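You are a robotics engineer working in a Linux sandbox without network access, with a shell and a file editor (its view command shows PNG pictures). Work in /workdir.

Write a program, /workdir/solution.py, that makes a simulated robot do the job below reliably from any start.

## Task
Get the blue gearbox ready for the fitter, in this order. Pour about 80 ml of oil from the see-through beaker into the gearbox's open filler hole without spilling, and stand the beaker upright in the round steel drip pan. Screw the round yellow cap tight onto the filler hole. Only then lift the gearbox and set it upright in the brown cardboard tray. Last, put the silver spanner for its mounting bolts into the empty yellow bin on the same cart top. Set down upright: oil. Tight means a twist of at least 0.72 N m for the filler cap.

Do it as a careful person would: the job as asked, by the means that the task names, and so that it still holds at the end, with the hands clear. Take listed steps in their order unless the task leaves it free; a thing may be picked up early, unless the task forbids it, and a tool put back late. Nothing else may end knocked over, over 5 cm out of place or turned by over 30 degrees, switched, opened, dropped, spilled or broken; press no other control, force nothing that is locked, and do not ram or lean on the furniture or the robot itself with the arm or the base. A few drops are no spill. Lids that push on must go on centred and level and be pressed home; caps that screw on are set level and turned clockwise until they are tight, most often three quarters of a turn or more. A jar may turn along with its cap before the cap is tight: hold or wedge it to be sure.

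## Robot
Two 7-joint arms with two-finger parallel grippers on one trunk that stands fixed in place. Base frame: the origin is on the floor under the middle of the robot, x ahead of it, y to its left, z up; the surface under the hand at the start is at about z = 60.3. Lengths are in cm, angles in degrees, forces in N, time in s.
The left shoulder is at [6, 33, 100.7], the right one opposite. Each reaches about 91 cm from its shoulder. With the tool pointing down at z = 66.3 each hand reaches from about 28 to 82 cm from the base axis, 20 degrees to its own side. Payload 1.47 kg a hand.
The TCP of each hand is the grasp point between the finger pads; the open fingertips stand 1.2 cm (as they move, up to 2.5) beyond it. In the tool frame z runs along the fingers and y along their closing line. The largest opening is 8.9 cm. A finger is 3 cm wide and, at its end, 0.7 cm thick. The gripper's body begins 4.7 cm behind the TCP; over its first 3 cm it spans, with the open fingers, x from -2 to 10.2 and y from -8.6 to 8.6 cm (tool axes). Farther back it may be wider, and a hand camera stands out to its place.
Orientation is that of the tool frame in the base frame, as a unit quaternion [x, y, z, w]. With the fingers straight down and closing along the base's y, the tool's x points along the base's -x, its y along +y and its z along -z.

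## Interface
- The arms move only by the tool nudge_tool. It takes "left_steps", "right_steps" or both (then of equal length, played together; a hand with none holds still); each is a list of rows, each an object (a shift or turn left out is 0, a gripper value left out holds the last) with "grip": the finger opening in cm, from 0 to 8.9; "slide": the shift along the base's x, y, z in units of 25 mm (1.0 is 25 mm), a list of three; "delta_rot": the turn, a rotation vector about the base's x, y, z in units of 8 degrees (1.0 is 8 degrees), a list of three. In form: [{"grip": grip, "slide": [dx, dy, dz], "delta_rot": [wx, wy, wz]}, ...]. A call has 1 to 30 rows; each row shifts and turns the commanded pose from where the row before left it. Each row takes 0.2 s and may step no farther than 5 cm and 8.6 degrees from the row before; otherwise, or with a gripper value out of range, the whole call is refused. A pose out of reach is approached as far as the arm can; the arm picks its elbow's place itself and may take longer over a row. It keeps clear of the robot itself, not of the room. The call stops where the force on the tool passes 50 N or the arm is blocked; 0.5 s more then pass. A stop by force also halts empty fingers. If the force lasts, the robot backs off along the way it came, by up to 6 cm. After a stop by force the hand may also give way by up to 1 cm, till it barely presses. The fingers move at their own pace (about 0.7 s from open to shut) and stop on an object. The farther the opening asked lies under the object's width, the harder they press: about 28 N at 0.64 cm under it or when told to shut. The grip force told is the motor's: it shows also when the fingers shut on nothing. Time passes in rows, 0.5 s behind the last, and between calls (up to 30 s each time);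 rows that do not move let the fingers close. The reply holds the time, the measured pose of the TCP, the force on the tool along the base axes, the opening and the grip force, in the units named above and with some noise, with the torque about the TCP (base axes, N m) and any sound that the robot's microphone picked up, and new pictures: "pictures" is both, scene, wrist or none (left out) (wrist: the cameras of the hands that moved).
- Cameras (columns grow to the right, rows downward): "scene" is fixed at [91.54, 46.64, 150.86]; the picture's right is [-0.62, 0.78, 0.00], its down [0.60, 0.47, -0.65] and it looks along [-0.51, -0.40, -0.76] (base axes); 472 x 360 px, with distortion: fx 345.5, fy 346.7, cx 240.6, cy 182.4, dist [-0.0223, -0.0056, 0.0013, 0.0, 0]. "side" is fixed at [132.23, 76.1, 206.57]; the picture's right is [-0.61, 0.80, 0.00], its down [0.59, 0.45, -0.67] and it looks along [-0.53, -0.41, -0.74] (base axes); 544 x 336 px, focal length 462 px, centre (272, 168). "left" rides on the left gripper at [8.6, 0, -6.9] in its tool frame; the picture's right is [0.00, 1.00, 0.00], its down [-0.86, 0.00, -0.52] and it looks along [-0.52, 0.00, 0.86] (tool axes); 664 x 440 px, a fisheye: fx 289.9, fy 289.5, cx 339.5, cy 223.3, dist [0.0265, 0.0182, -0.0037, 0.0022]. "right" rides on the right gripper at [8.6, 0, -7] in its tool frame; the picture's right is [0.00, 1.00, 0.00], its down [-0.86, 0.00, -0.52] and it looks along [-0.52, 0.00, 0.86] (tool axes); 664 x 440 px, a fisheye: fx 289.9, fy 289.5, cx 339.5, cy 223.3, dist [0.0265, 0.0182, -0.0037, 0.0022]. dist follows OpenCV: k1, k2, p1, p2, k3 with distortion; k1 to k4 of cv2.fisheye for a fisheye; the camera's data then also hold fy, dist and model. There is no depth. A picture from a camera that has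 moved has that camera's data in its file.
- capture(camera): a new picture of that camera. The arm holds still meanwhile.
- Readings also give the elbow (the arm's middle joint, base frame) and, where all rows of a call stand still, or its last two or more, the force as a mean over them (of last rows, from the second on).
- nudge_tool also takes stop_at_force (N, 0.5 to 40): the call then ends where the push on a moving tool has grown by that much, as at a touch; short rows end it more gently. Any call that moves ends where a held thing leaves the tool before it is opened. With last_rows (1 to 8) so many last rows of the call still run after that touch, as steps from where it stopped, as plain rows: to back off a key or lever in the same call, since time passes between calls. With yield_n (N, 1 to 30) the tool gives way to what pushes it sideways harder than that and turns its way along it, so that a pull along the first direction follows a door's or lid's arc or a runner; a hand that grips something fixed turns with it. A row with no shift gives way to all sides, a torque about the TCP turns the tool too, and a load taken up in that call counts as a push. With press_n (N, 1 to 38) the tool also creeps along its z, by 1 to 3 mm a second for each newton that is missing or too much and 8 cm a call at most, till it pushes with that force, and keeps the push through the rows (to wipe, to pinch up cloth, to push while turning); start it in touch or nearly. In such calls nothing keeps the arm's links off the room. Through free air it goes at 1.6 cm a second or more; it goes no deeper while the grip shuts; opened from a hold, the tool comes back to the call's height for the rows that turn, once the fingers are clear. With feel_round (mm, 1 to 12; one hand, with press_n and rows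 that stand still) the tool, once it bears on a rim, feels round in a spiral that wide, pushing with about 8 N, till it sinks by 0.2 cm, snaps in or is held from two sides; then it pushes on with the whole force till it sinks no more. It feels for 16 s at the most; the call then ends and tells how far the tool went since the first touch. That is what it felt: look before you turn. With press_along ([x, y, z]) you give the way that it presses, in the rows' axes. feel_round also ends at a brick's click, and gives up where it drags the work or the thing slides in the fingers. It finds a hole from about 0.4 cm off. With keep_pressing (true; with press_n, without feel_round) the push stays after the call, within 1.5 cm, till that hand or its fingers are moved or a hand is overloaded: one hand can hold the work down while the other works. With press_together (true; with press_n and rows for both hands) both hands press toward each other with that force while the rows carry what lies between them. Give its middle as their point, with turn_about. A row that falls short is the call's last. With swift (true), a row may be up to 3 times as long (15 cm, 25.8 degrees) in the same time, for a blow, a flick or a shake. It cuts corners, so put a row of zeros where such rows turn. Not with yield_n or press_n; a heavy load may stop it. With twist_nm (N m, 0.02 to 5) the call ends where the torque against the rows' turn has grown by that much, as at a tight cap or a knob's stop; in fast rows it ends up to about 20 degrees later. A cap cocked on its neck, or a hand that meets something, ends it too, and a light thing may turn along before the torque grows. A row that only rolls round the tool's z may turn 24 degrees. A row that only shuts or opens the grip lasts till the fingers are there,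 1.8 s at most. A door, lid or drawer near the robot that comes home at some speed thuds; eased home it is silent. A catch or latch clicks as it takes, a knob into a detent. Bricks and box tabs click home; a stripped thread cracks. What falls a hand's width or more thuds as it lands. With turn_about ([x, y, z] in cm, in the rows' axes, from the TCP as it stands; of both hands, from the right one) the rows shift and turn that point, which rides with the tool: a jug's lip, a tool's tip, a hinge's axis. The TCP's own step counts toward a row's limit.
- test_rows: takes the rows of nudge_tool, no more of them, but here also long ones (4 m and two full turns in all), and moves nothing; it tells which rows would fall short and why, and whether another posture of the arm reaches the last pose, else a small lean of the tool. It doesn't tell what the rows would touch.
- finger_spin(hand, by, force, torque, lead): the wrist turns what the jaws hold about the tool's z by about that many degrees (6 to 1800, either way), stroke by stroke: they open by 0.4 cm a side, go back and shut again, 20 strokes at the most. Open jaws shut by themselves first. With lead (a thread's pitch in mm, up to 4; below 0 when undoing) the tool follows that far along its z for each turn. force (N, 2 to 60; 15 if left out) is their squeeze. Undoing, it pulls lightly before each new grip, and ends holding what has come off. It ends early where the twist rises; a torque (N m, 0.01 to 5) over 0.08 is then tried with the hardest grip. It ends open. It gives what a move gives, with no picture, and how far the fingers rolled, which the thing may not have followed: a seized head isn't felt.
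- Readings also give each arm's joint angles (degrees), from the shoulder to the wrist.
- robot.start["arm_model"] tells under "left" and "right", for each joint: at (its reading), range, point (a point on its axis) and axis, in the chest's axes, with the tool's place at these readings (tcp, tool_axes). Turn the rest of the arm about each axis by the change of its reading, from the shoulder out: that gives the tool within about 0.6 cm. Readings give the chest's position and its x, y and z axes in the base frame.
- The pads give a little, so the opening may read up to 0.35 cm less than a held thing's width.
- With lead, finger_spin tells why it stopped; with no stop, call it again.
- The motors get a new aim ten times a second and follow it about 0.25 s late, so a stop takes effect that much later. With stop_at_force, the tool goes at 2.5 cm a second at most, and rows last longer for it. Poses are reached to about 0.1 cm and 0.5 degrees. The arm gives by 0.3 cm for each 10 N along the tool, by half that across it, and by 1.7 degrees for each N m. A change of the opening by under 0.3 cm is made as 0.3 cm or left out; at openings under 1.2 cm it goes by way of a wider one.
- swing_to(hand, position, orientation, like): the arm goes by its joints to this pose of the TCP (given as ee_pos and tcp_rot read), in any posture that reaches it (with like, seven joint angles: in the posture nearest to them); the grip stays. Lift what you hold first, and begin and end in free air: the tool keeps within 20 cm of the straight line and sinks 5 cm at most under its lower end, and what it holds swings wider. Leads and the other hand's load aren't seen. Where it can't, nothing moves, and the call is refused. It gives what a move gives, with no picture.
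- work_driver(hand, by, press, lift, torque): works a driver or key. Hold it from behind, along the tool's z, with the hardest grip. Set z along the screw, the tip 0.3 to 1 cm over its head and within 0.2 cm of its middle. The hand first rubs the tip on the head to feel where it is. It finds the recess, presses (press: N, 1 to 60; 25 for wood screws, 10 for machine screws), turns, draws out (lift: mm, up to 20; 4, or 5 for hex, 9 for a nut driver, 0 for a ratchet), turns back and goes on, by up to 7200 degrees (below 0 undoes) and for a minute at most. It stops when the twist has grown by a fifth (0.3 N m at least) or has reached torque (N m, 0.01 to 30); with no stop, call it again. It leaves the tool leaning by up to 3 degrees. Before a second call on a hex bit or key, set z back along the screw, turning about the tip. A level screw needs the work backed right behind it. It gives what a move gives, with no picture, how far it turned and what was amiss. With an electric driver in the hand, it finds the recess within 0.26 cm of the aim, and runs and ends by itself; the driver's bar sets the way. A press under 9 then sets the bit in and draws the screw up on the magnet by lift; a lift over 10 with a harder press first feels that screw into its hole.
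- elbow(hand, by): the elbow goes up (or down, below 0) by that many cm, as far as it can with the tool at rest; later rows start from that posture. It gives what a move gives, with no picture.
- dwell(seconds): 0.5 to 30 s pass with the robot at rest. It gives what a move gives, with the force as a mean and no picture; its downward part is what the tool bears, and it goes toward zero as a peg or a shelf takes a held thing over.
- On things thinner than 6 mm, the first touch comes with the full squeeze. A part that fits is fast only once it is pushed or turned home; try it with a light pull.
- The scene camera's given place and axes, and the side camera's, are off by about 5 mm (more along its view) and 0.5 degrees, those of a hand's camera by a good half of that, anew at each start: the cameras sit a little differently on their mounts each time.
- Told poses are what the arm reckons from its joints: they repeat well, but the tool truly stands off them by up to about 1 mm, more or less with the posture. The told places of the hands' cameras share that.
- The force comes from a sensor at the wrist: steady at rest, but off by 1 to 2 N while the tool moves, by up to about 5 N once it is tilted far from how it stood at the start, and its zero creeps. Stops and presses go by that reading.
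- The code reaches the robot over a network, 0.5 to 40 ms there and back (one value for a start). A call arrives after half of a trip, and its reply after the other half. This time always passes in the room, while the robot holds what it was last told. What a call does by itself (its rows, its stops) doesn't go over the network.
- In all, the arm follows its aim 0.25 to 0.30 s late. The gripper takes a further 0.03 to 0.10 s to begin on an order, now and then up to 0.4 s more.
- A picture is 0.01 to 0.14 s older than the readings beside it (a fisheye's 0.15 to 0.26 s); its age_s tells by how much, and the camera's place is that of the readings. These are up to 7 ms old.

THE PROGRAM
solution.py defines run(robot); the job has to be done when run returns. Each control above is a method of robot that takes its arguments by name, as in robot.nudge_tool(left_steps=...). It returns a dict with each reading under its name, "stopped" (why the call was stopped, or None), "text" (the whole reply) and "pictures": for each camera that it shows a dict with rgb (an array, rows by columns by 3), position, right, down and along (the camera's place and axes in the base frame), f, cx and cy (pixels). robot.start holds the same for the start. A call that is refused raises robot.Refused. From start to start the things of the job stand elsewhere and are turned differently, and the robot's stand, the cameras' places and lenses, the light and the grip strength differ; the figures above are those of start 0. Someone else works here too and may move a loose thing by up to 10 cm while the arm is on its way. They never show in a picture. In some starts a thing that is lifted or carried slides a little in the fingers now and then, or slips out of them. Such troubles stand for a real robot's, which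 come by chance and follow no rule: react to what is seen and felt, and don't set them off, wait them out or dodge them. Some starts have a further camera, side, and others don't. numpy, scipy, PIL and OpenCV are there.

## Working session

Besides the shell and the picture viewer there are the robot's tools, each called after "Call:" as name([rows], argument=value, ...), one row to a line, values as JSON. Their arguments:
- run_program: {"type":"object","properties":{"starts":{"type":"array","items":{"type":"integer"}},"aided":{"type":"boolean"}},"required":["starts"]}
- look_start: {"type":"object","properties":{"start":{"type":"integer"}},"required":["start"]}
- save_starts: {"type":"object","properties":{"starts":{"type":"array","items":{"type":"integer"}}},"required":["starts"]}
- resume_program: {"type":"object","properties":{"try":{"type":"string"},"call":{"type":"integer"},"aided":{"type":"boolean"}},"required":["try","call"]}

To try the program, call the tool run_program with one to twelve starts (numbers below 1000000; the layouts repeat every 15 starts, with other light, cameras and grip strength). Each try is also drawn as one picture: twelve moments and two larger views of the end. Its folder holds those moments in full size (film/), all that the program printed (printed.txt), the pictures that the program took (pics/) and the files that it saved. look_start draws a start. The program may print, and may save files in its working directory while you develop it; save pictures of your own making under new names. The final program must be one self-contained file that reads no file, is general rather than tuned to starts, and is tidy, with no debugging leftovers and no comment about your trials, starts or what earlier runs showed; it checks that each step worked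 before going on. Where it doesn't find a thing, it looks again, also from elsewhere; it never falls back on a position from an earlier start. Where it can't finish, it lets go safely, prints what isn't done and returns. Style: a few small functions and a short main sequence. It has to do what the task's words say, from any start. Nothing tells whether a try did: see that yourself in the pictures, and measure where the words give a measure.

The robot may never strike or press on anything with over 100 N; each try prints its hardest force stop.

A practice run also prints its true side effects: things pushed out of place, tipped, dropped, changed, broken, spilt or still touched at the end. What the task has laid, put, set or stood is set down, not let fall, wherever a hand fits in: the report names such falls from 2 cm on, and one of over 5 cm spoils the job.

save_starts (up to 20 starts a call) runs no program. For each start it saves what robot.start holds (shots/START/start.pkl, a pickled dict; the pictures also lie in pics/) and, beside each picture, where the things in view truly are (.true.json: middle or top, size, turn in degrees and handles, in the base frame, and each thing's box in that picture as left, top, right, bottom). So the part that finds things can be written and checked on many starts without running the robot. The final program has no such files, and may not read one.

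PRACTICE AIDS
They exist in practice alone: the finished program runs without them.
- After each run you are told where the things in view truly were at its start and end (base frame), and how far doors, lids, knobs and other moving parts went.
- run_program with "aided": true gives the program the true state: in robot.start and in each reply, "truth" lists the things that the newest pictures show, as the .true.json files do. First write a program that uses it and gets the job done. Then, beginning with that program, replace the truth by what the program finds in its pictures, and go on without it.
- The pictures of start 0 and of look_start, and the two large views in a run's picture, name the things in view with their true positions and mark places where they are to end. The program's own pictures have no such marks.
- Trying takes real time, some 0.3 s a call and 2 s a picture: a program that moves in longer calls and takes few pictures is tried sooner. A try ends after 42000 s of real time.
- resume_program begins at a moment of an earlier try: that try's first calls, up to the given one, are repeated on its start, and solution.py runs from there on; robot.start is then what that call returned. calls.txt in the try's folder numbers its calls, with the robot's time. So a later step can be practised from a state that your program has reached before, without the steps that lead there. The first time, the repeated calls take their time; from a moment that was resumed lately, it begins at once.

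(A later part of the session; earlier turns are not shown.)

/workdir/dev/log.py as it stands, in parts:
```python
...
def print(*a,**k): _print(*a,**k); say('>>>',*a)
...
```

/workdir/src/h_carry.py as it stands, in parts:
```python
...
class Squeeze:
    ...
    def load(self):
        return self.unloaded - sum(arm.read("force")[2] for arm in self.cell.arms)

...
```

```bash
cd /workdir; cat src/f_oil.py src/b_vision.py
```

```text
# ---------------------------------------------------------------- the oil

DOSE = 80                            # ml
CLING = 11                           # ml: oil is thick, so this much more stays in the beaker than its lean allows
BEAKER_TILT = 45                     # of the hand that holds the beaker upright; its camera looks into it
RIM_IN_HAND = np.array([0.5, 0, 2.8]) @ frame(0, BEAKER_TILT)
RIM = np.concatenate([ring(3.37, 0, count=48), ring(RIM_RADIUS, 0, count=48)])


def bore(depth):
    """The beaker's inner radius at a depth below its rim."""
    return 3.4 - depth / 30


def volume_below(depth, lean=0.0):
    """What the beaker holds below a level that meets its lower wall at this depth, when it leans."""
    depths = np.linspace(depth, BEAKER_HEIGHT - 0.3, 200)
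    chord = np.clip((bore(0) - (depths - depth) / np.tan(np.radians(lean) + 1e-9)) / bore(depths), -1, 1)
    return np.mean(bore(depths) ** 2 * (np.arccos(chord) - chord * np.sqrt(1 - chord ** 2))) * np.ptp(depths)


def lean_keeping(volume):
    """The lean at which the beaker keeps just this volume."""
    return brentq(lambda lean: volume_below(0, lean) - max(volume, 1), 0, 89.9)


class HeldBeaker:
    """How the beaker sits in the hand: the middle of its rim, and the hand's tilt at which it stands upright."""

    def __init__(self, arm):
        self.arm, self.rim, self.tilt = arm, RIM_IN_HAND, BEAKER_TILT

    def placed(self, outline, rim, tilt):
        """An outline, given from the middle of the rim, in the base frame."""
        hand = axes(self.arm.pose)
        middle = self.arm.pose[:3] + rim @ hand.T
        return outline @ frame(0, tilt) @ hand.T + np.stack([middle, 0 * middle], -2)[..., None, :, :]

    def find_rim(self, view):
        shifts = stack(*grid(np.arange(-0.8, 1.5, 0.1), np.arange(-0.3, 0.31, 0.1), np.arange(-2.5, 0.7, 0.08)))
        rims = RIM_IN_HAND + shifts @ frame(0, BEAKER_TILT)
        contrast = np.linalg.norm(view.contrast(self.placed(RIM[::2], rims, self.tilt)), axis=-1)
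        self.rim, shares = fit_outline([view], lambda rim: (self.placed(RIM, rim, self.tilt), None),
                                       rims[np.minimum(contrast, 0.1).mean(-1).argmax()], 1, (3, 2))
        require(shares[0] > 0.4 and np.linalg.norm(self.rim - RIM_IN_HAND) < 1.3, "the beaker has slid in the hand")

    def measure(self):
        """The oil in the upright beaker. Its dark edge shows the level's depth, and how the beaker leans."""
        def level(x, y, depth):
            return self.placed(ring(bore(depth), -depth, x, y, count=48), self.rim, self.arm.pose[4])

        self.arm.cell.call("dwell", seconds=2)
        view = self.arm.look()
        self.find_rim(view)
        guesses = np.array(grid(np.arange(-1.5, 1.51, 0.1), np.arange(-0.3, 0.31, 0.1), np.arange(2, 11.5, 0.1)))
        darker = np.sqrt(np.maximum(view.contrast(level(*guesses))[..., 0], 0)).mean(-1)
        (x, _, depth), shares = fit_outline([view], lambda v: (level(*v), None), guesses[:, darker.argmax()], 1, (2, 2))
        require(shares[0] > 0.7, "the oil's level does not show")
        self.tilt = self.arm.pose[4] - np.degrees(x / depth)
        return volume_below(depth)

    def standing(self, place, floor, yaw):
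        """The hand's pose when the beaker stands on a floor."""
        return aim(at(place, TABLE + floor + BEAKER_HEIGHT), yaw, self.tilt, 0, self.rim)

    def pouring(self, hole, yaw, lean):
        """Hand poses that keep the beaker's lip over the filler hole, as low as the housing allows."""
        slope = np.tan(np.radians(np.maximum(lean, 0.1)))
        height = np.minimum(0.6 + np.maximum(2.7 / slope, BODY_RADIUS / slope - 3.4),
                            1.5 + (BEAKER_HEIGHT + 0.5) * np.cos(np.radians(lean)))
        lip = self.rim + RIM_RADIUS * frame(0, self.tilt)[0]
        return aim(at(hole, NECK_TOP + height) - ahead(yaw, 0.3), yaw, self.tilt - lean, 0, lip)


def plan_beaker_grasp(cell, name="beaker"):
    """The pose in which the left hand holds the upright beaker where the named thing stands."""
    grasps = HeldBeaker(cell.left).standing(np.zeros(2), 0, np.arange(0, 360, 5))
    poses = beside(grasps, cell.places[name])
    room = cell.room(carried(hand_shape(OPEN), poses), skip=["beaker", "pan"])
    cost = tight(room) + 2 * cell.left.strain(poses)
    return {cell.left: grasps[cheapest(cost, "hold the beaker")]}


def plan_pour(cell):
    """The hand's pose, in the gearbox's axes, from which the beaker is leant over the filler hole."""
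    leans = np.array([0, 25, 35, 45, 55, 65, 80])
    pours = HeldBeaker(cell.left).pouring(np.zeros(2), np.arange(0, 360, 5)[:, None], leans)
    poses = beside(pours, cell.places["gearbox"])
    wall = ring(3.4, np.array([0, -3, -6, -9, -12]), count=12)[..., 0, :].reshape(-1, 3)
    points = carried(np.concatenate([hand_shape(7), wall @ frame(0, BEAKER_TILT) + RIM_IN_HAND]), poses)
    room = np.minimum(cell.room(points, skip=["beaker", "gearbox"]),
                      clearance(points, FEET_AND_BOSS + SHAFTS, cell.places["gearbox"]))
    return {cell.left: pours[cheapest((tight(room) + cell.left.strain(poses)).max(1), "pour")][0]}


def bring_beaker(cell, name, plan):
    """Carry the beaker to above its planned pose at a thing, after a look from where it does not hide that."""
    arm = cell.left
    for _ in range(4):
        grasp = plan(cell)[arm]
        pose = cruising(beside(grasp, cell.places[name]))
        lookouts = aim(at(cell.places[name], pose[2]) + ahead(pose[3] + np.arange(90, 271, 15), 24), *pose[3:])
        arm.travel(lookouts[(arm.strain(lookouts) + arm.crosses(lookouts, pose)).argmin()], GENTLE)
        if not relocate(cell, name, [arm.look()]):
            return arm.travel(beside(grasp, cell.places[name]), GENTLE)
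    raise Failed(f"the beaker does not get to the {name}")


def pour(cell, beaker, volume, amount):
    """Pour an amount of the beaker's volume into the filler hole below its lip."""
    def lean_to(lean, pace):
        poses = beaker.pouring(cell.places["gearbox"], yaw, np.linspace(beaker.tilt - arm.pose[4], lean, 40)[1:])
        cell.follow({arm: np.array([arm.pose, *poses])}, pace)

    arm, yaw, brink = cell.left, cell.left.pose[3], lean_keeping(volume) - 8
    try:
        lean_to(brink, GENTLE)
        view = arm.look()
        beaker.find_rim(view)
        require(in_place(cell, "gearbox", [view]), "the gearbox has moved")
        lean_to(lean_keeping(volume - amount - CLING), 0.12)
        cell.call("dwell", seconds=6)
        lean_to(brink, 0.4)
    finally:
        lean_to(0, GENTLE)


def stand_beaker(cell, beaker):
    """Stand the held beaker in the middle of the pan."""
    arm = cell.left
    bring_beaker(cell, "pan", lambda c: plan_beaker_grasp(c, "pan"))
    beaker.measure()
    arm.set_down(beaker.standing(cell.places["pan"], FLOOR, arm.pose[3]), OPEN, clear=8)
    cell.places["beaker"] = cell.places["pan"]
    views = [arm.look()]
    relocate(cell, "beaker", views, FLOOR)
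    relocate(cell, "pan", views)
    require(np.hypot(*(cell.places["beaker"] - cell.places["pan"])[:2]) < 2.8, "the beaker is not in the pan")


def pour_oil(cell):
    arm, beaker = cell.left, HeldBeaker(cell.left)
    arm.grip(OPEN)
    approach(cell, "beaker", plan_beaker_grasp)
    arm.take_up(6.9, GENTLE)
    bring_beaker(cell, "gearbox", plan_pour)
    for _ in range(6):
        volume = beaker.measure()
        cell.oil_at_start = cell.oil_at_start or volume
        lacking = DOSE - (cell.oil_at_start - volume)
        if lacking < 6:
            return stand_beaker(cell, beaker)
        pour(cell, beaker, volume, lacking - 1)
    raise Failed("the oil does not flow as it should")
# ---------------------------------------------------------------- what things look like

def ring(radius, z, x=0.0, y=0.0, count=24):
    """A level circle as (point, tangent) pairs; array arguments give several circles."""
    angles = np.linspace(0, 360, count, endpoint=False)
    points = stack(x, y, z)[..., None, :] + ahead(angles, np.asarray(radius)[..., None])
    return np.stack(np.broadcast_arrays(points, ahead(angles + 90, 1)), -2)


def lines(z, *corners, step=1.0):
    """A level polyline and its mirror image across the x axis, as (point, tangent) pairs."""
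    pairs = []
    for a, b in zip(corners, corners[1:]):
        a, b = np.append(a, z), np.append(b, z)
        count = max(1, round(np.linalg.norm(b - a) / step))
        pairs += [(a + (b - a) * (i + 0.5) / count, (b - a) / np.linalg.norm(b - a)) for i in range(count)]
    return np.concatenate([pairs, np.array(pairs) * [1, -1, 1]])


def oblong(z, x, y, step):
    return lines(z, (-x, 0), (-x, y), (x, y), (x, 0), step=step)


SHOULDER = ring(BODY_RADIUS, TABLE + 8.38, count=36)
HOLE = ring(HOLE_RADIUS, NECK_TOP, count=36)
FITTINGS = [lines(TABLE + 1, (5.4, 5), (8.4, 5), (8.4, 2.8)), lines(TABLE + 1, (-5.4, 5), (-8.4, 5), (-8.4, 0)),
            lines(TABLE + 5.5, (8.6, 0.65), (12.6, 0.65), (12.6, 0), step=0.7),
            lines(TABLE + 5.7, (6.5, 1), (11, 1), (11, 0), step=0.7) @ turn(90).T]
PAINT = [("blue", 1, ring(4.4, TABLE + 9.2, count=8)), ("blue", 0.5, ring(0.8, TABLE + 7, x=7, count=4))]

# name: (the turn after which it looks alike, outlines, [(colour, weight, where)])
LOOKS = {
    "gearbox": (360, [SHOULDER, HOLE, *FITTINGS], PAINT),
    "capped gearbox": (360, [SHOULDER, ring(CAP_RADIUS, CAP_TOP, count=36), *FITTINGS], PAINT),
    "cap": (0, [ring(CAP_RADIUS, TABLE + 1.5, count=48), ring(CAP_RADIUS, TABLE)],
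            [("yellow", 1, ring(2, TABLE + 0.8, count=8)), ("yellow", -1, ring(4.6, TABLE + 0.8, count=8))]),
    "beaker": (0, [ring(RIM_RADIUS, TABLE + BEAKER_HEIGHT, count=60), ring(3.17, TABLE)],
               [("tan", 0.5, ring(1.5, TABLE + 3, count=6)), ("tan", 0.3, ring(1.5, TABLE + 9, count=6)),
                ("brown", -0.5, ring(5.5, TABLE + 3, count=6))]),
    "pan": (0, [ring(6.15, TABLE + 6, count=48), ring(5.45, TABLE + 0.3)], [("grey", 0.3, ring(3, TABLE + 2))]),
    "tray": (180, [oblong(TABLE + 4.8, 12.75, 9.8, 1.3)],
             [("brown", 1, oblong(TABLE + 4.8, 11, 8, 5)), ("brown", -0.5, oblong(TABLE + 4.8, 15, 12, 6))]),
    "bin": (360, [lines(TABLE + 13, (-8.3, 9.6), (13.3, 9.6), (13.3, 0), step=1.3),
                  lines(TABLE + 7.4, (-13.4, 9.5), (-13.4, 0), step=1.3)],
            [("yellow", 1, oblong(TABLE + 11, 11, 8, 5))]),
    "spanner": (360, [ring(1.45, TABLE + 0.6, x=-8.93, count=16), ring(0.8, TABLE + 0.6, x=-8.93, count=10),
                      lines(TABLE + 0.6, (-7.2, 0.56), (6.3, 0.56), step=1.1),
                      lines(TABLE + 0.6, (6.6, 0.56), (8, 1.5), (10.35, 1.45), step=0.6),
                      lines(TABLE + 0.6, (10.35, 0.74), (8.78, 0.74), (8.78, 0), step=0.6)],
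                [("grey", 0.6, lines(TABLE + 0.6, (-7, 0), (8, 0), step=2)),
                 ("grey", 0.6, lines(TABLE + 0.6, (-6, 1.6), (6, 1.6), step=3))]),
}


# ---------------------------------------------------------------- seeing

class View:
    """A hand camera's picture, white-balanced on the gripper's body at its lower edge."""

    def __init__(self, picture, mount):
        self.camera, self.mount = picture, mount
        rgb = cv2.GaussianBlur(picture["rgb"].astype(np.float32), (0, 0), 0.8) + 4
        column = int(picture["cx"])
        white = np.median(rgb[-15:-2, column - 60:column + 60], (0, 1))
        r, g, b = np.moveaxis(np.log(rgb / white), -1, 0)
        self.image = np.dstack([(r + g + b) / 3, (r + g) / 2 - b, r - g])    # light, yellowness, redness

    def pixels(self, points, mount=None):
        """Where points show; `mount` is the camera's shift and turn from its nominal place."""
        c, mount = self.camera, self.mount if mount is None else mount
        local = (points - c["position"]) @ np.array([c["right"], c["down"], c["along"]]).T - mount[:3]
        local = local @ Rotation.from_rotvec(mount[3:], degrees=True).as_matrix()
        across = np.hypot(local[..., 0], local[..., 1]) + 1e-9
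        angle = np.arctan2(across, local[..., 2])
        scale = angle * np.polyval([*c["dist"][::-1], 1], angle ** 2) / across
        return local[..., :2] * scale[..., None] * [c["f"], c["fy"]] + [c["cx"] - 0.5, c["cy"] - 0.5]

    def trace(self, outline, mount=None):
        """An outline's pixels and its normals there (outward for a ring)."""
        pixels = self.pixels(outline[..., 0, :], mount)
        normals = (self.pixels(outline[..., 0, :] + 0.05 * outline[..., 1, :], mount) - pixels) @ [[0, 1], [-1, 0]]
        return pixels, normals / (np.linalg.norm(normals, axis=-1, keepdims=True) + 1e-9)

    def sample(self, pixels):
        return np.stack([map_coordinates(self.image[..., i], [pixels[..., 1], pixels[..., 0]], order=1, cval=np.nan)
                         for i in range(3)], -1)

    def contrast(self, outline):
        """How the picture changes across each point of an outline."""
        pixels, normals = self.trace(outline)
        return np.nan_to_num(self.sample(pixels + normals) - self.sample(pixels - normals))


def colours(image):
    """How well each pixel fits each colour, from 0 to 1."""
    light, yellowness, redness = np.moveaxis(image, -1, 0)
    yellow = ramp(yellowness - 2 * redness, 0.35, 0.65)
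    return {"yellow": yellow,
            "brown": ramp(redness, 0.08, 0.16) * (1 - yellow),
            "tan": ramp(yellowness, 0.0, 0.15) * (1 - yellow),
            "blue": ramp(-yellowness - redness, 0.3, 0.55) * ramp(light, -2.0, -1.5),
            "grey": ramp(abs(yellowness) + abs(redness), 0.45, 0.25) * ramp(light, -1.2, -0.7)}


def level_maps(views, xs, ys, z):
    """Colours and edge directions (as doubled angles) in the plane at height z, over all views."""
    plane = stack(xs[:, None], ys, z)
    maps, total = {}, 0
    for view in views:
        smooth = cv2.GaussianBlur(view.image, (0, 0), 20 / max(view.camera["position"][2] - z, 10))
        image = cv2.remap(smooth, view.pixels(plane).astype(np.float32), None, cv2.INTER_LINEAR,
                          borderValue=(np.nan,) * 3)
        along_x, along_y = np.gradient(image, axis=(0, 1))
        slope = np.nan_to_num(along_x + 1j * along_y)
        layers = dict(colours(image), edge=(slope ** 2).sum(-1) / ((abs(slope) ** 2).sum(-1) + 0.025 ** 2))
        trust = (image[..., 0] > -3) * (30 / np.linalg.norm(plane - view.camera["position"], axis=-1)) ** 4
        total = total + trust
        for key, layer in layers.items():
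            maps[key] = maps.get(key, 0) + np.nan_to_num(layer) * trust
    return {key: gaussian_filter(layer / (total + 0.02), 1.0)[::2, ::2].astype(layers[key].dtype)
            for key, layer in maps.items()}


def search(views, name, low, high, lift):
    """The few places between the corners `low` and `high` at which a thing's looks fit best, with their scores."""
    period, outlines, patches = LOOKS[name]
    cell, border = 0.4, 50
    xs, ys = (np.arange(a - border * cell, b + border * cell, cell / 2) for a, b in zip(low, high))
    outline = np.concatenate(outlines)
    terms = [("edge", point, -complex(way[0], -way[1]) ** 2 / len(outline)) for point, way in outline]
    terms += [(colour, point, weight / len(where) / 2) for colour, weight, where in patches for point in where[:, 0]]
    maps = {z: level_maps(views, xs, ys, z + lift) for z in {point[2] for _, point, _ in terms}}

    def score_map(yaw):
        spin, total = complex(*ahead(yaw, 1)[:2]), 0
        for key, (x, y, z), weight in terms:
            offset = complex(x, y) * spin / cell
            i, j = round(offset.real), round(offset.imag)
            layer = maps[z][key][border + i:i - border, border + j:j - border]
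            total = total + (layer * (weight / spin ** 2 if key == "edge" else weight)).real
        return total

    yaws = np.arange(0, max(period, 1), 4)
    scores = np.array([score_map(yaw) for yaw in yaws])
    for _ in range(4):
        k, i, j = np.unravel_index(scores.argmax(), scores.shape)
        yield np.array([low[0] + i * cell, low[1] + j * cell, yaws[k]]), scores[k, i, j]
        scores[:, max(i - 25, 0):i + 26, max(j - 25, 0):j + 26] = -1


def nearest_edges(view, outline, mount, reach):
    """For each point of an outline the edge nearby in the picture: its pixel, its normal and its strength."""
    pixels, normals = view.trace(outline, mount)
    steps = np.arange(-reach - 1, reach + 1.01, 0.2)
    profile = view.sample(pixels[:, None] + steps[:, None] * normals[:, None])
    contrast = np.nan_to_num(np.linalg.norm(profile[:, 8:] - profile[:, :-8], axis=-1))
    steps, peaks = steps[5:-5], contrast[:, 1:-1]
    peaks = peaks * (peaks >= np.maximum(contrast[:, 2:], contrast[:, :-2]))
    pick = (np.sqrt(peaks) * np.exp(-(steps / reach) ** 2)).argmax(1)
    return pixels + steps[pick, None] * normals, normals, ramp(peaks[np.arange(len(pick)), pick], 0.02, 0.08)


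def fit_outline(views, model, guess, spread, reaches=(10, 6, 3, 2)):
    """Fit model(values) -> (outline, camera mount or None) to the edges in the views.

    Gives the values and, for each view, the share of the outline that lies on an edge.
    """
    def misses(values):
        outline, mount = model(values)
        return np.array([((view.pixels(outline[:, 0], mount) - pixels) * normals).sum(1)
                         for view, (pixels, normals, _) in zip(views, found)])

    values = guess = np.array(guess, float)
    for reach in reaches:
        found = [nearest_edges(view, *model(values), reach) for view in views]
        strength = np.array([edges[2] for edges in found])
        values = least_squares(lambda v: np.r_[(misses(v) * strength).ravel(), (v - guess) / spread],
                               values, loss="cauchy", f_scale=reach / 3, max_nfev=15).x
    return values, ((abs(misses(values)) < 1.5) * strength).mean(1)


def refine(views, name, place, lift=0.0):
    """A thing's exact place near a guess, and the share of its outline that shows there in the best view."""
    outline = np.concatenate(LOOKS[name][1])
    place, shares = fit_outline(views, lambda p: (outline @ turn(p[2]).T + [at(p, lift), np.zeros(3)], None),
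                                place, [2, 2, 10])
    return place, shares.max()


def find(views, name, low, high, lift=0.0):
    """A thing's place between the corners `low` and `high`, and how sure that is."""
    fits = [(*refine(views, name, place, lift), score) for place, score in search(views, name, low, high, lift)]
    return max(((place, share + score) for place, share, score in fits), key=lambda fit: fit[1])
```

```bash
cd /workdir; cat dev/ik.py dev/t_swivel.py dev/log.py dev/base2.py dev/x3.py dev/lib.py dev/t_plan.py dev/ed.py dev/show2.py; ls runs | head -100
```

```text
exec(open('/workdir/dev/lib.py').read())
exec(open('/workdir/dev/t_tau.py').read().split("if __name__")[0])
CH=np.array([0,0,100.7])
def step_ik(hand,q,pose,n=6,W=np.ones(7)):
    q=np.array(q,float); Rt=axes(pose)
    for _ in range(n):
        P,A,t,R=fk(hand,q)
        e=np.r_[(pose[:3]-CH-t)/100,Ro.from_matrix(Rt@R.T).as_rotvec()]
        if np.linalg.norm(e)<1e-4: break
        J=np.r_[np.cross(A,(t-P)/100).T,A.T]*W
        d=W*(J.T@np.linalg.solve(J@J.T+1e-5*np.eye(6),e))
        q+=np.degrees(d)*min(1,0.3/np.abs(d).max())
    return q
def run_path(hand,q,poses):
    out=[]
    for p in poses: q=step_ik(hand,q,p); out.append(q)
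    return np.array(out)
exec(open('/workdir/dev/ik.py').read())
T=pickle.load(open('/workdir/dev/truths.pkl','rb'))
class R: start={'chest position':[0,0,100.7]}
Arm.grip=lambda s,w:None
np.set_printoptions(precision=0)
LEAN_BACK=float(sys.argv[1]); KP=np.array([1191,824,750,747,400,850,32.])
for n,t in T.items():
    c=Cell(R); c.places={k:np.array(v) for k,v in t.items()}; c.places['bin'][2]+=90
    c.places['beaker']=c.places['pan']; c.places['capped gearbox']=c.places.pop('gearbox'); del c.places['cap']
    try:
      for i in range(3):
        r=plan_slide(c)
        if r is None: break
        c.places['capped gearbox']=at(r,max(r[2],c.places['capped gearbox'][2]-STROKE))
      h=c.places['capped gearbox']; g,cc=plan_goal(c,h[2]); G={a.name:p for a,p in plan_squeeze(c).items()}
    except Failed as e: print(n,e); continue
    tc={k:beside(p,g) for k,p in G.items()}
    u0=G['right'][:2]-G['left'][:2]; u0/=np.linalg.norm(u0); d=9*u0[0]+2.6*u0[1]+SQUEEZE/3.35*(G['left'][2]-G['right'][2])
    s=f'{n} {g} {tray_room(c,g):.1f} c{cc.min():.1f} R-L {d:.0f}'
    for a in c.arms:
        p=G[a.name]; u=tc[a.name][:2]-tc['right' if a.side>0 else 'left'][:2]; u/=np.linalg.norm(u)
        p0=cruising(beside(p,h)); s+=f' || {tc[a.name][3]%360-360*(a.side>0):.0f} sp{a.spare_reach(tc[a.name]):.1f} own{clearance(carried(hand_shape(OPEN),shifted(p,ahead(p[3],STAND_OFF))),FEET_AND_BOSS+SHAFTS):.1f} tr{c.room(carried(hand_shape(OPEN),raised(tc[a.name],FLOOR)),skip=["capped gearbox"],within="tray"):.1f}'
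        F=np.r_[SQUEEZE*u-[3*a.side,0],-10.75+a.side*d/2-2.5]
        for sw in (-30,15):
            like=[-a.side*a.bearing(p0)-25-sw*.6,20,sw,125,90,30,a.side*a.twist(p0)*1.3]
            q=step_ik(a.name,like,p0,60)
            path=np.concatenate([np.linspace(p0,beside(p,h),8),np.linspace(beside(p,h),beside(p,h,7.5),4),np.linspace(beside(p,h,7.5),beside(p,g,7.5),14),np.linspace(beside(p,g,7.5),beside(p,g,.4),4)])
            Q=run_path(a.name,q,path)
            tq=np.array([abs(tau(a.name,x,F,np.zeros(3))+grav(a.name,x)) for x in Q[8:]]).max(0)
            P,A,t_,_=fk(a.name,Q[-1]); e=np.linalg.norm(np.cross(A,t_-P).T@(tau(a.name,Q[-1],F,np.zeros(3))/KP))
            s+=f' | q3 {q[2]:.0f} q6 {Q[:,5].min():.0f} j2 {tq[1]:.0f} e{e:.1f}'
    print(s)
import pickle, time, sys, traceback
np.set_printoptions(precision=2,suppress=True,linewidth=200)
_F=open('log.txt','w')
def say(*a): _F.write(' '.join(map(str,a))+'\n'); _F.flush()
_print=print
def print(*a,**k): _print(*a,**k); say('>>>',*a)
LOG=[]; TRUTH={}; RAW={}; CALLS=[0]
TN={'worm gearbox':'gearbox','filler cap':'cap','oil beaker':'beaker','cleaning pan':'pan','kit tray':'tray','parts bin':'bin','spanner':'spanner'}
def _truth(r):
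    for t in r.get('truth') or []:
        if 'top' in t: t=dict(t,centre=t['top'],name={'wash beaker':'cleaning pan'}.get(t['name'],t['name']))
        if 'centre' in t and t['name'] in TN:
            n=TN[t['name']]; c=np.array(t['centre'][:2]); RAW[n]=t
            if n=='gearbox': c=c-turn(t['yaw'])[:2,:2]@[2.1,2.7]
            p=np.r_[c,t['yaw']+90*(n=='bin')]
            if n in TRUTH and np.hypot(*(p-TRUTH[n])[:2])>.5 and n not in HELD: say('   TRUTH',n,TRUTH[n],'->',p,'z',t['centre'][2])
            TRUTH[n]=p
HELD={'beaker','cap'}
def _who(k=2):
    return '/'.join(f.name for f in traceback.extract_stack()[:-k] if f.name not in ('<module>','run','attempt','<genexpr>','<dictcomp>','<lambda>','<listcomp>','_w','_run','main','go','follow','play') and 'solution' in f.filename)
def _look(self):
    self.cell.call("dwell", seconds=0.5)
    r=self.cell.robot.capture(camera=self.name); CALLS[0]+=1; _truth(r)
    v=View(r["pictures"][self.name], self.mount); v.idx=len(LOG)
    LOG.append(dict(pic=r["pictures"][self.name],hand=self.name,pose=self.pose,mount=self.mount,truth=dict(TRUTH),raw=dict(RAW),who=_who(),call=CALLS[0],places=dict(self.cell.places),width=self.read('gripper_width')))
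    return v
Arm.look=_look
def _err(name,p):
    t=TRUTH.get(name.replace('capped ',''))
    if t is None: return p
    e=p-t; per=LOOKS[name][0]; e[2]=(e[2]+per/2)%per-per/2 if per else 0
    return f'err {e}'
_find,_refine=find,refine; _depth=[0]
def find(views,name,*a):
    _depth[0]=1; t=time.process_time(); p,s=_find(views,name,*a); _depth[0]=0
    say(f'  FIND {name} {_who(1)} v{views[-1].idx} z{LOG[views[-1].idx]["pose"][2]:.0f} {_err(name,p)} sure {s:.2f} ({time.process_time()-t:.1f}s)'); return p,s
def refine(views,name,*a):
    p,s=_refine(views,name,*a)
    if not _depth[0]: say(f'  REFINE {name} {_who(1)} v{views[-1].idx} z{LOG[views[-1].idx]["pose"][2]:.0f} {_err(name,p)} share {s:.2f}')
    return p,s
_call=Cell.call
def call(self,tool,**k):
    t0=time.time(); _call(self,tool,**k); CALLS[0]+=1
    if tool=='dwell' and k['seconds']<1 and 'haul' not in _who(): return
    r=self.reply; s=f"#{CALLS[0]} t{r['clock']:.0f} r{time.time()-t0:.0f} {_who()} {tool if tool!='nudge_tool' else ''}"
    for a in self.arms:
        if f'{a.name}_steps' in k or k.get('hand')==a.name or tool=='dwell':
            s+=f" | {a.name[0].upper()}{len(k.get(a.name+'_steps',''))} {np.round(a.pose,1).tolist()} F{r[a.name+'_force']} T{r[a.name+'_torque']} w{r[a.name+'_gripper_width']} g{r[a.name+'_grasp_force']} q{np.round(a.read('joint angles')).astype(int).tolist()}"
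    say(s.replace(', ',' '))
    tail=r['text'].split('chest axes')[-1].split('\n')[1:]
    if tail or r['stopped']: say('   NOTE',r['stopped'],'|',' '.join(tail)[:500])
Cell.call=call
def _spy(name):
    f=globals()[name]
    def _w(*a,**k):
        o=f(*a,**k); say('  ',name.upper(),{x.name:p for x,p in o.items()} if isinstance(o,dict) else o); return o
    globals()[name]=_w
for _n in ('plan_pour','plan_slide','plan_squeeze','plan_tightening','find_held_cap','plan_spanner'): _spy(_n)
_measure=HeldBeaker.measure
def measure(self):
    v=_measure(self); say('   MEASURE %.1f'%v,'rim',self.rim@frame(0,45).T,'pitch %.1f'%(self.tilt-45),'true',RAW.get('beaker',{}).get('tilt')); return v
HeldBeaker.measure=measure
_cheapest=cheapest
def cheapest(c,w): say(f'   cost {c.min():.1f} {w}'); return _cheapest(c,w)
_run=run
def run(robot):
    t0=time.time()
    try: (globals().get('trial') or _run)(robot)
    except Exception: print(traceback.format_exc()[-700:])
    pickle.dump(LOG,open('log.pkl','wb')); print('real',round(time.time()-t0),'calls',CALLS[0],'pics',len(LOG))

_fo=fit_outline
def fit_outline(*a,**k):
    o=_fo(*a,**k); w=_who(1)
    if 'refine' not in w: say('  FIT',w,o)
    return o
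def setup(robot):
    cell=Cell(robot); _truth(robot.start)
    cell.places={k:v.copy() for k,v in TRUTH.items()}
    for k in ('cap','beaker','pan'):
        if k in cell.places: cell.places[k][2]=0
    for a in cell.arms: a.swing(a.parked)
    return cell
def use_truth():
    global relocate,in_place
    def relocate(cell,name,views,lift=0):
        last=cell.places[name]; t=TRUTH[name.replace('capped ','')].copy()
        if not LOOKS[name][0]: t[2]=0
        cell.places[name]=t
        return np.hypot(*(last-t)[:2])>1.5
    def in_place(cell,name,views,lift=0):
        return not relocate(cell,name,views)
DOSE=0; SQUEEZE=24
def trial(robot):
    cell=Cell(robot)
    for what,step,needed in STEPS:
        for retry in range(2):
            try:
                if retry or any(cell.places.get(name,0) is None for name in needed): survey(cell,needed)
                step(cell); break
            except Failed as f: print(f'Could not {what}: {f}')
            finally: get_clear(cell)
        else:
            if step not in (pack_gearbox,): return
import sys,glob,pickle,time; sys.path[:0]=['/workdir/dev','/workdir']
exec(''.join(open(f).read() for f in sorted(glob.glob('/workdir/src/*.py'))))
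np.set_printoptions(precision=2,suppress=True,linewidth=170)
exec(open('/workdir/dev/lib.py').read())
T=pickle.load(open('/workdir/dev/truths.pkl','rb'))
class R: start={'chest position':[0,0,100.7]}
Arm.grip=lambda s,w:None
_c=cheapest; last=[]
def cheapest(c,w): last.append(round(float(c.min()),1)); return _c(c,w)
np.set_printoptions(precision=0)
for n,t in T.items():
    c=Cell(R); c.places={k:np.array(v) for k,v in t.items()}; c.places['bin'][2]+=90
    for k in ('cap','beaker','pan'): c.places[k][2]=0
    out=[]; t0=time.time(); last.clear()
    def tr(f):
        try: return f()
        except Failed as e: return str(e)
    if 'oil' in sys.argv:
        out+=[tr(lambda:plan_beaker_grasp(c)[c.left][3]),tr(lambda:plan_pour(c)[c.left][3]),tr(lambda:plan_beaker_grasp(c,'pan')[c.left][3])]
    c.places['beaker']=c.places['pan']
    if 'cap' in sys.argv: out+=[tr(lambda:plan_from_above(c,'cap',62.6)[c.right][3]),tr(lambda:plan_from_above(c,'gearbox',73.6,STROKE)[c.right][3])]
    c.places['capped gearbox']=c.places.pop('gearbox'); del c.places['cap']
    if 'cap' in sys.argv: out+=[tr(lambda:{a.name:beside(p,c.places['capped gearbox'])[3:] for a,p in plan_tightening(c).items()})]
    if 'carry' in sys.argv:
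        out+=[c.places['capped gearbox'],c.places['tray']]
        for i in range(3):
            r=tr(lambda:plan_slide(c)); out.append(r)
            if r is None or isinstance(r,str): break
            c.places['capped gearbox']=at(r,max(r[2],c.places['capped gearbox'][2]-STROKE))
        g=plan_goal(c,c.places['capped gearbox'][2])[0]
        r=tr(lambda:plan_squeeze(c))
        out+=['goal',g,'%.1f'%tray_room(c,g)]+([r] if isinstance(r,str) else [np.array([wrap(p[3]+180),wrap(p[3]+g[2]),a.spare_reach(beside(p,g)),a.spare_reach(cruising(beside(p,c.places['capped gearbox'])))]) for a,p in r.items()])
        c.places['capped gearbox']=g
    else: c.places['capped gearbox']=c.places['tray']
    if 'spanner' in sys.argv: out+=[tr(lambda:plan_spanner(c))]
    print(n,round(time.time()-t0,1),last,*[str(o).replace('array','') for o in out])
def sub(f,a,b):
    s=open('/workdir/src/'+f).read(); assert s.count(a)==1,(f,a,s.count(a)); open('/workdir/src/'+f,'w').write(s.replace(a,b))
import sys,pickle,cv2,numpy as np
sys.path.insert(0,'/workdir')
from mont import mont
ims=[]; C={}
for a in sys.argv[3:]:
    r,i=a.split(':'); run,st=r.split('_')
    if r not in C: C[r]=pickle.load(open(f'/workdir/runs/{int(run):03d}_start{st}/log.pkl','rb'))
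    l=C[r][int(i)]
    im=np.ascontiguousarray(l['pic']['rgb'][:,:,::-1]); cv2.putText(im,f"{a} {l['who'][-40:]}",(5,15),0,.5,(0,255,0)); ims.append(im)
mont(ims,int(sys.argv[1]),'/workdir/v/a.png',float(sys.argv[2]))
002_start0
003_start0
004_start0
005_start0
006_start0
007_start0
008_start2
008_start3
010_start0
011_start1
011_start10
011_start11
011_start12
011_start2
011_start3
011_start4
011_start5
011_start6
011_start7
011_start8
011_start9
012_start13
012_start14
013_start3
014_start10
014_start11
014_start12
014_start13
014_start2
014_start4
014_start7
014_start8
015_start0
015_start1
015_start10
015_start11
015_start12
015_start14
015_start2
015_start4
015_start5
015_start6
015_start7
015_start9
016_start2
016_start8
017_start2
017_start8
018_start0
018_start10
018_start11
018_start12
018_start13
018_start2
018_start3
018_start5
018_start6
018_start7
018_start8
018_start9
019_start12
020_start12
```

View /workdir/start0/pics/000_scene.png

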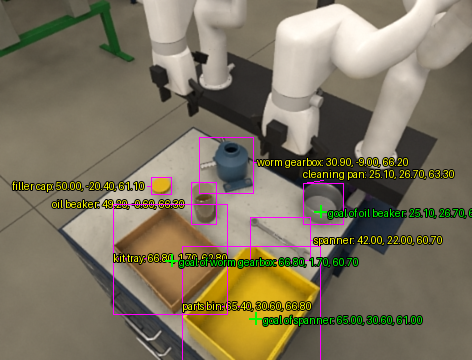

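```bash
cd /workdir; cat dev/t_tau.py | head -50; python3 - <<'E'
import pickle,numpy as np
np.set_printoptions(precision=0,suppress=True)
T=pickle.load(open('dev/truths.pkl','rb'))
for n,t in T.items(): print(n,{k:np.array(v) for k,v in t.items()})
E
ls runs/018_start2 runs/018_start2/pics | head -30; grep -n "slide_gearbox" runs/018_start2/log.txt | head -40
```

```text
import pickle,re,glob,numpy as np
from scipy.spatial.transform import Rotation as Ro
np.set_printoptions(precision=1,suppress=True,linewidth=200)
M=pickle.load(open('/workdir/shots/0/start.pkl','rb'))['arm_model']
def fk(hand,q):
    m=M[hand]; P=np.array(m['point'],float); A=np.array(m['axis'],float); A/=np.linalg.norm(A,axis=1,keepdims=True); t=np.array(m['tcp']); R=np.array(m['tool_axes']).T
    for i in range(7):
        r=Ro.from_rotvec(A[i]*np.radians(q[i]-m['at'][i])).as_matrix()
        P[i+1:]=(P[i+1:]-P[i])@r.T+P[i]; A[i+1:]=A[i+1:]@r.T; t=(t-P[i])@r.T+P[i]; R=r@R
    return P,A,t,R
def tau(hand,q,F,T):
    P,A,t,R=fk(hand,q); return (A*(np.cross((t-P)/100,F)+T)).sum(1)
def grav(hand,q):
    P,A,t,R=fk(hand,q)
    z=R[:,2]; w=t-24.7*z
    pts=[(P[1]+(P[2]-P[1])*.43,1.87,2),(P[3]+(P[1]-P[3])*.08,1.64,3),(P[3]+(P[4]-P[3])*.34,1.73,4),(P[3]+(P[4]-P[3])*.77,1.32,5),(P[5]+(w-P[5])*.85+3.3*z,1.33,6),(t-11*z,1.1,7)]
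    return np.array([sum(A[i]@np.cross((p-P[i])/100,[0,0,-9.81*m]) for p,m,k in pts if i<k) for i in range(7)])
if __name__=='__main__':
  pat=re.compile(r'([LR])\d+ \[([^\]]*)\] F\[([^\]]*)\] T\[([^\]]*)\] w\S+ g\S+ q\[([^\]]*)\]')
  rows=[]
  for f in sorted(glob.glob('/workdir/runs/01[5678]_*/log.txt')):
    L=open(f).read().split('\n'); prev={}
    for i,l in enumerate(L):
        if not re.search(r'/move |/press ',l): continue
        bl=re.search(r'\((\w+) hand\): the arm was blocked',L[i+1])
        for h,p,F,T,q in pat.findall(l):
            hand={'L':'left','R':'right'}[h]; p,F,T,q=(np.array(x.split(),float) for x in (p,F,T,q))
            b=bool(bl) and bl.group(1)==hand
            if bl and hand in prev: F,T=prev[hand]
            prev[hand]=(F,T)
            t=tau(hand,q,F,T); rows.append((f.split('/')[3],hand,b,bool(bl),p,F,t,t+grav(hand,q),q))
  ok=np.array([abs(r[6]) for r in rows if not r[3]]); okg=np.array([abs(r[7]) for r in rows if not r[3]])
  print('max ok',ok.max(0),okg.max(0))
  for r in rows:
    if r[3]: print(r[0],r[1],r[2],r[4],r[5],r[6],r[7],r[8])
  for j in (1,2,3):
    print('joint',j+1)
    for r in sorted([r for r in rows if not r[3]],key=lambda r:-abs(r[7][j]))[:12 if j==1 else 4]: print('  ',r[0],r[1],r[4],r[5],r[6],r[7])
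0 {'beaker': array([ 49.,  -1., 167.]), 'gearbox': array([  30.,   -6., -124.]), 'spanner': array([42., 22., 90.]), 'bin': array([ 65.,  31., -90.]), 'pan': array([25., 27.,  8.]), 'cap': array([ 50., -20., -90.]), 'tray': array([67.,  2., 85.])}
1 {'beaker': array([  42.,    9., -176.]), 'gearbox': array([ 45.,  -5., 175.]), 'spanner': array([42., 29., 97.]), 'bin': array([  72.,   32., -163.]), 'cap': array([ 51., -23., -90.]), 'pan': array([ 30.,  19., -90.]), 'tray': array([73., -2., 76.])}
2 {'beaker': array([ 55.,  -3., 110.]), 'gearbox': array([ 36., -12., -82.]), 'spanner': array([50., 19., 60.]), 'bin': array([79., 22.,  1.]), 'cap': array([ 58., -28., -90.]), 'pan': array([ 31.,  28., 129.]), 'tray': array([ 76., -10.,  84.])}
3 {'beaker': array([ 72.,  22., -15.]), 'gearbox': array([36.,  3., -1.]), 'spanner': array([47., 36.,  1.]), 'bin': array([ 75.,  38., -90.]), 'pan': array([ 38.,  27., -88.]), 'cap': array([ 60., -13., -90.]), 'tray': array([ 65.,   3., 180.])}
4 {'beaker': array([  51.,    6., -124.]), 'gearbox': array([ 27.,  -6., -18.]), 'spanner': array([47., 26., 94.]), 'bin': array([ 72.,  28., -90.]), 'cap': array([ 56., -23., -90.]), 'pan': array([  28.,   35., -106.]), 'tray': array([ 73.,  -8., -90.])}
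5 {'beaker': array([ 55.,  17., -90.]), 'gearbox': array([50., -4., 80.]), 'spanner': array([  45.,   25., -102.]), 'bin': array([ 70.,  33., -90.]), 'cap': array([ 55., -18., -90.]), 'tray': array([76.,  2., 66.]), 'pan': array([ 32.,  32., -71.])}
6 {'beaker': array([62.,  8., 84.]), 'gearbox': array([ 49.,  -7., 165.]), 'spanner': array([52., 14., 95.]), 'bin': array([  80.,   30., -174.]), 'pan': array([35., 14., 90.]), 'cap': array([ 66., -18., -90.]), 'tray': array([ 81.,   1., 179.])}
7 {'beaker': array([80., 19.,  3.]), 'gearbox': array([  35.,   -4., -170.]), 'spanner': array([39., 14., 17.]), 'bin': array([ 68.,  35., -93.]), 'cap': array([ 59., -18., -90.]), 'pan': array([  32.,   40., -137.]), 'tray': array([ 77., -12., 103.])}
8 {'beaker': array([65., 12., 43.]), 'gearbox': array([ 40., -20., -47.]), 'spanner': array([ 46.,  19., 175.]), 'bin': array([ 77.,  28., -90.]), 'cap': array([ 62., -23., -90.]), 'tray': array([ 78.,  -8., -90.]), 'pan': array([ 34.,  30., -83.])}
9 {'beaker': array([48., 14., -7.]), 'gearbox': array([  46.,   -4., -177.]), 'spanner': array([46., 30., 76.]), 'bin': array([ 73.,  24., -44.]), 'cap': array([ 52., -23., -90.]), 'pan': array([ 31.,  19., -90.]), 'tray': array([ 67., -15., -87.])}
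10 {'beaker': array([ 43.,  17., -90.]), 'gearbox': array([ 38., -11.,  56.]), 'spanner': array([  55.,   26., -114.]), 'bin': array([ 75.,  17., 168.]), 'cap': array([ 55., -25., -90.]), 'pan': array([30., 26., -1.]), 'tray': array([  74.,  -22., -176.])}
11 {'beaker': array([  57.,   35., -167.]), 'gearbox': array([ 36., -16.,   2.]), 'spanner': array([  46.,   21., -104.]), 'bin': array([76., 29., -8.]), 'cap': array([ 55., -17., -90.]), 'pan': array([31., 21., 56.]), 'tray': array([ 72.,  -9., -99.])}
12 {'beaker': array([67.,  4.,  9.]), 'gearbox': array([ 42., -22., 179.]), 'spanner': array([58., 22., 76.]), 'bin': array([ 80.,  23., -90.]), 'cap': array([ 65., -28., -90.]), 'pan': array([39., 17., 12.]), 'tray': array([ 82., -13., -90.])}
13 {'beaker': array([54., 14.,  3.]), 'gearbox': array([  34.,   -4., -112.]), 'spanner': array([ 46.,  37., 144.]), 'bin': array([ 70.,  35., -90.]), 'pan': array([  32.,   21., -166.]), 'cap': array([ 55., -16., -90.]), 'tray': array([77.,  6.,  0.])}
14 {'beaker': array([ 55.,   6., -81.]), 'gearbox': array([  36.,   -9., -127.]), 'spanner': array([ 37.,  40., -13.]), 'bin': array([ 70.,  37., -90.]), 'pan': array([30., 16., -2.]), 'cap': array([ 55., -14., -90.]), 'tray': array([76.,  2., 93.])}
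runs/018_start2:
calls.txt
film
film.png
log.pkl
log.txt
pics
printed.txt
solution.py

runs/018_start2/pics:
000_left.json
000_left.png
000_right.json
000_right.png
000_scene.json
000_scene.png
000_side.json
000_side.png
005_left.json
005_left.png
007_right.json
007_right.png
010_left.json
010_left.png
013_right.json
013_right.png
020_left.json
020_left.png
023_left.json
151:#180 t329 r2 trial/pack_gearbox/slide_gearbox/grip  | R1 [42.0 -45.0 100.0 0.2 -0.1 0.2] F[0.0 0.4 0.4] T[-0.06 0.0 0.0] w8.89 g0.1 q[-20 -18 2 130 1 68 -19]
153:#181 t332 r3 trial/pack_gearbox/slide_gearbox/approach/travel  | R13 [36.3 -12.0 86.3 41.5 0.2 -0.3] F[0.4 0.7 0.7] T[-0.1 0.05 0.0] w8.89 g0.0 q[9 -12 26 147 7 44 -12]
154:  FIND capped gearbox trial/pack_gearbox/slide_gearbox/approach/relocate/find v41 z86 err [ 0.03 -0.19 -0.44] sure 2.06 (0.4s)
155:#184 t335 r2 trial/pack_gearbox/slide_gearbox/approach  | R5 [36.4 -12.2 83.2 40.9 -0.1 0.3] F[0.0 0.7 0.7] T[-0.11 0.0 0.0] w8.89 g0.1 q[8 -6 27 148 5 38 -10]
156:  REFINE capped gearbox trial/pack_gearbox/slide_gearbox/approach/in_place/refine v42 z83 err [ 0.08 -0.14 -0.54] share 0.73
157:#187 t339 r3 trial/pack_gearbox/slide_gearbox/approach  | R7 [36.4 -12.1 78.2 40.5 -0.1 0.3] F[-0.1 0.5 0.5] T[-0.07 -0.02 0.0] w8.89 g0.0 q[7 3 27 150 -3 28 -4]
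158:  REFINE capped gearbox trial/pack_gearbox/slide_gearbox/approach/in_place/refine v43 z78 err [ 0.11 -0.09 -0.65] share 0.62
159:#190 t343 r3 trial/pack_gearbox/slide_gearbox/approach  | R7 [36.4 -12.0 73.1 40.2 0.1 -0.1] F[0.3 0.8 0.3] T[-0.12 0.04 -0.01] w8.89 g0.0 q[11 14 21 149 -16 18 6]
160:  REFINE capped gearbox trial/pack_gearbox/slide_gearbox/approach/in_place/refine v44 z73 err [ 0.18 -0.02 -1.37] share 0.52
161:#193 t345 r1 trial/pack_gearbox/slide_gearbox/approach  | R2 [36.6 -11.9 73.2 39.6 0.1 -0.1] F[0.5 0.7 0.4] T[-0.11 0.08 0.0] w8.89 g0.1 q[11 14 21 149 -16 19 6]
162:#194 t346 r2 trial/pack_gearbox/slide_gearbox/grip  | R1 [36.6 -11.9 73.3 39.7 0.0 0.1] F[-1.8 1.6 3.6] T[-0.1 0.06 0.16] w6.4 g28.4 q[11 14 21 149 -15 19 6]
163:#195 t347 r2 trial/pack_gearbox/slide_gearbox  | R2 [36.6 -11.9 73.3 39.7 0.0 0.1] F[-1.3 2.6 0.6] T[-0.07 0.02 0.17] w6.4 g27.5 q[11 14 21 149 -15 19 6]
164:#196 t348 r2 trial/pack_gearbox/slide_gearbox  | R2 [36.6 -11.9 73.3 39.7 0.0 0.1] F[-0.4 3.7 -2.4] T[-0.11 -0.02 0.18] w6.4 g28.0 q[11 14 21 149 -15 19 6]
165:#197 t349 r2 trial/pack_gearbox/slide_gearbox  | R2 [36.6 -11.9 73.3 39.7 0.0 0.1] F[0.6 4.3 -5.3] T[-0.1 -0.04 0.17] w6.4 g28.2 q[11 14 21 149 -15 19 6]
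166:#198 t353 r15 trial/pack_gearbox/slide_gearbox  | R16 [48.4 -7.4 72.9 22.6 0.2 0.1] F[0.9 0.8 -19.0] T[0.02 -0.04 0.04] w6.37 g26.7 q[15 30 16 122 -16 29 20]
167:#199 t355 r10 trial/pack_gearbox/slide_gearbox/grip  | R1 [48.4 -7.3 72.9 22.5 0.2 -0.0] F[0.1 1.1 0.7] T[-0.16 0.02 0.0] w8.89 g0.1 q[15 30 16 122 -16 30 20]
168:#200 t357 r4 trial/pack_gearbox/slide_gearbox/rise  | R5 [48.5 -7.4 87.0 22.5 0.2 -0.0] F[0.1 0.7 0.0] T[-0.11 0.01 0.01] w8.89 g0.1 q[11 12 21 120 -6 49 13]
170:  FIND capped gearbox trial/pack_gearbox/slide_gearbox/relocate/find v45 z87 err [ 0.02 -0.12 -1.07] sure 2.03 (0.5s)
171:#203 t360 r6 trial/pack_gearbox/slide_gearbox/park/swing swing_to | R0 [41.9 -45.1 100.1 -0.1 0.2 0.3] F[0.2 0.2 1.1] T[-0.04 0.04 -0.01] w8.89 g0.0 q[-18 -19 -1 130 0 68 -18]
```

```bash
cd /workdir; for s in 8 11 10 7 12; do echo "== $s"; grep -n -B3 "fell short" runs/018_start$s/log.txt | cut -c1-260; done
```

```text
== 8
51-#69 t121 r6 trial/pour_oil/bring_beaker/travel  | L16 [21.4 -5.4 86.3 22.2 45.1 -0.1] F[0.0 -0.5 -2.6] T[0.06 -0.02 0.04] w6.96 g27.7 q[37 18 55 127 -56 78 146]
52-  FIND gearbox trial/pour_oil/bring_beaker/relocate/find v20 z86 err [ 0.34 -0.1  -0.82] sure 2.03 (0.5s)
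53-#72 t124 r3 trial/pour_oil/bring_beaker/travel  | L15 [24.0 -8.1 86.3 22.2 45.1 -0.1] F[0.2 -0.6 -2.7] T[0.08 -0.01 0.06] w6.96 g27.6 q[39 23 51 121 -60 80 144]
54:>>> Could not pour the oil and stand the beaker in the pan: the left arm fell short of its aim
--
92-#111 t206 r21 trial/pour_oil/bring_beaker/travel  | L17 [18.7 -9.0 86.3 19.0 45.0 -0.3] F[0.3 -0.7 -2.9] T[0.1 -0.01 0.06] w7.1 g28.2 q[54 20 42 121 -54 78 144]
93-  FIND gearbox trial/pour_oil/bring_beaker/relocate/find v29 z86 err [ 0.32 -0.12 -0.77] sure 2.14 (0.5s)
94-#114 t209 r3 trial/pour_oil/bring_beaker/travel  | L15 [19.4 -9.4 86.3 19.0 45.0 -0.2] F[0.0 -0.7 -2.7] T[0.08 -0.01 0.07] w7.1 g27.6 q[54 20 41 120 -55 78 144]
95:>>> Could not pour the oil and stand the beaker in the pan: the left arm fell short of its aim
== 11
46-#64 t123 r20 trial/pour_oil/bring_beaker/travel  | L19 [12.9 -9.1 86.4 12.6 45.5 0.1] F[-0.2 0.5 -2.2] T[-0.03 -0.05 -0.05] w7.03 g27.3 q[72 16 30 123 -50 76 143]
47-  FIND gearbox trial/pour_oil/bring_beaker/relocate/find v18 z86 err [ 0.24 -0.01 -1.39] sure 2.17 (0.4s)
48-#67 t126 r10 trial/pour_oil/bring_beaker/travel  | L14 [21.2 -12.3 86.3 11.6 44.9 0.1] F[-0.2 0.2 -2.1] T[-0.01 -0.02 -0.04] w7.03 g26.7 q[67 19 25 119 -56 70 136]
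49:>>> Could not pour the oil and stand the beaker in the pan: the left arm fell short of its aim
--
89-#108 t218 r16 trial/pour_oil/bring_beaker/travel  | L19 [13.0 -9.1 86.3 13.3 45.0 -0.0] F[-0.2 0.3 -1.8] T[-0.02 0.01 -0.03] w6.77 g27.6 q[73 16 29 123 -49 76 143]
90-  FIND gearbox trial/pour_oil/bring_beaker/relocate/find v27 z86 err [ 0.23 -0.04 -1.38] sure 2.13 (0.4s)
91-#111 t221 r4 trial/pour_oil/bring_beaker/travel  | L14 [19.4 -11.6 86.3 12.6 45.0 0.0] F[-0.3 0.4 -1.9] T[-0.02 -0.01 -0.05] w6.77 g28.4 q[68 18 25 120 -54 72 138]
92:>>> Could not pour the oil and stand the beaker in the pan: the left arm fell short of its aim
== 10
44-#62 t112 r8 trial/pour_oil/bring_beaker/travel  | L21 [16.3 0.6 86.3 30.7 45.0 0.2] F[0.2 0.2 -2.1] T[-0.03 -0.01 -0.03] w6.99 g23.9 q[-3 -41 94 138 1 62 114]
45-  FIND gearbox trial/pour_oil/bring_beaker/relocate/find v18 z86 err [ 0.02  0.04 -0.24] sure 2.16 (0.5s)
46-#65 t116 r4 trial/pour_oil/bring_beaker/travel  | L15 [24.6 -5.8 86.3 30.8 45.0 0.2] F[0.3 0.3 -2.1] T[-0.04 -0.01 -0.04] w6.99 g23.5 q[-31 -38 109 125 -9 58 113]
47:>>> Could not pour the oil and stand the beaker in the pan: the left arm fell short of its aim
== 7
174-#205 t395 r51 trial/pack_gearbox/slide_gearbox  | R30 [43.5 -5.4 73.1 -96.6 -0.2 -0.0] F[0.2 0.9 -15.7] T[0.12 -0.04 0.06] w6.33 g27.2 q[80 34 -42 127 42 34 103]
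175-#206 t398 r11 trial/pack_gearbox/slide_gearbox/grip  | R1 [43.6 -5.2 72.8 -96.8 0.2 0.2] F[0.1 0.0 0.2] T[-0.01 0.01 0.01] w8.83 g0.1 q[80 35 -42 126 42 34 104]
176-#207 t400 r5 trial/pack_gearbox/slide_gearbox/rise  | R5 [43.6 -5.4 87.1 -96.8 0.2 0.2] F[0.2 0.0 0.4] T[-0.01 0.03 0.0] w8.83 g0.0 q[98 14 -63 126 16 49 121]
177:>>> Could not set the gearbox in the tray: the right arm fell short of its aim
== 12
175-#207 t390 r45 trial/pack_gearbox/slide_gearbox  | R25 [49.8 -12.0 73.0 -119.2 0.1 0.4] F[0.9 0.8 -16.4] T[-0.13 -0.25 0.11] w6.4 g27.5 q[75 41 -49 121 50 40 111]
176-#208 t392 r13 trial/pack_gearbox/slide_gearbox/grip  | R1 [50.0 -11.6 72.8 -119.3 0.1 1.4] F[-0.3 0.3 -0.3] T[-0.03 -0.04 0.01] w8.88 g0.1 q[76 42 -49 121 50 39 112]
177-#209 t394 r4 trial/pack_gearbox/slide_gearbox/rise  | R5 [49.8 -12.0 87.0 -119.7 -0.1 0.2] F[-0.3 0.3 -0.1] T[-0.03 -0.04 0.01] w8.88 g0.1 q[91 26 -70 120 30 54 123]
178:>>> Could not set the gearbox in the tray: the right arm fell short of its aim
```

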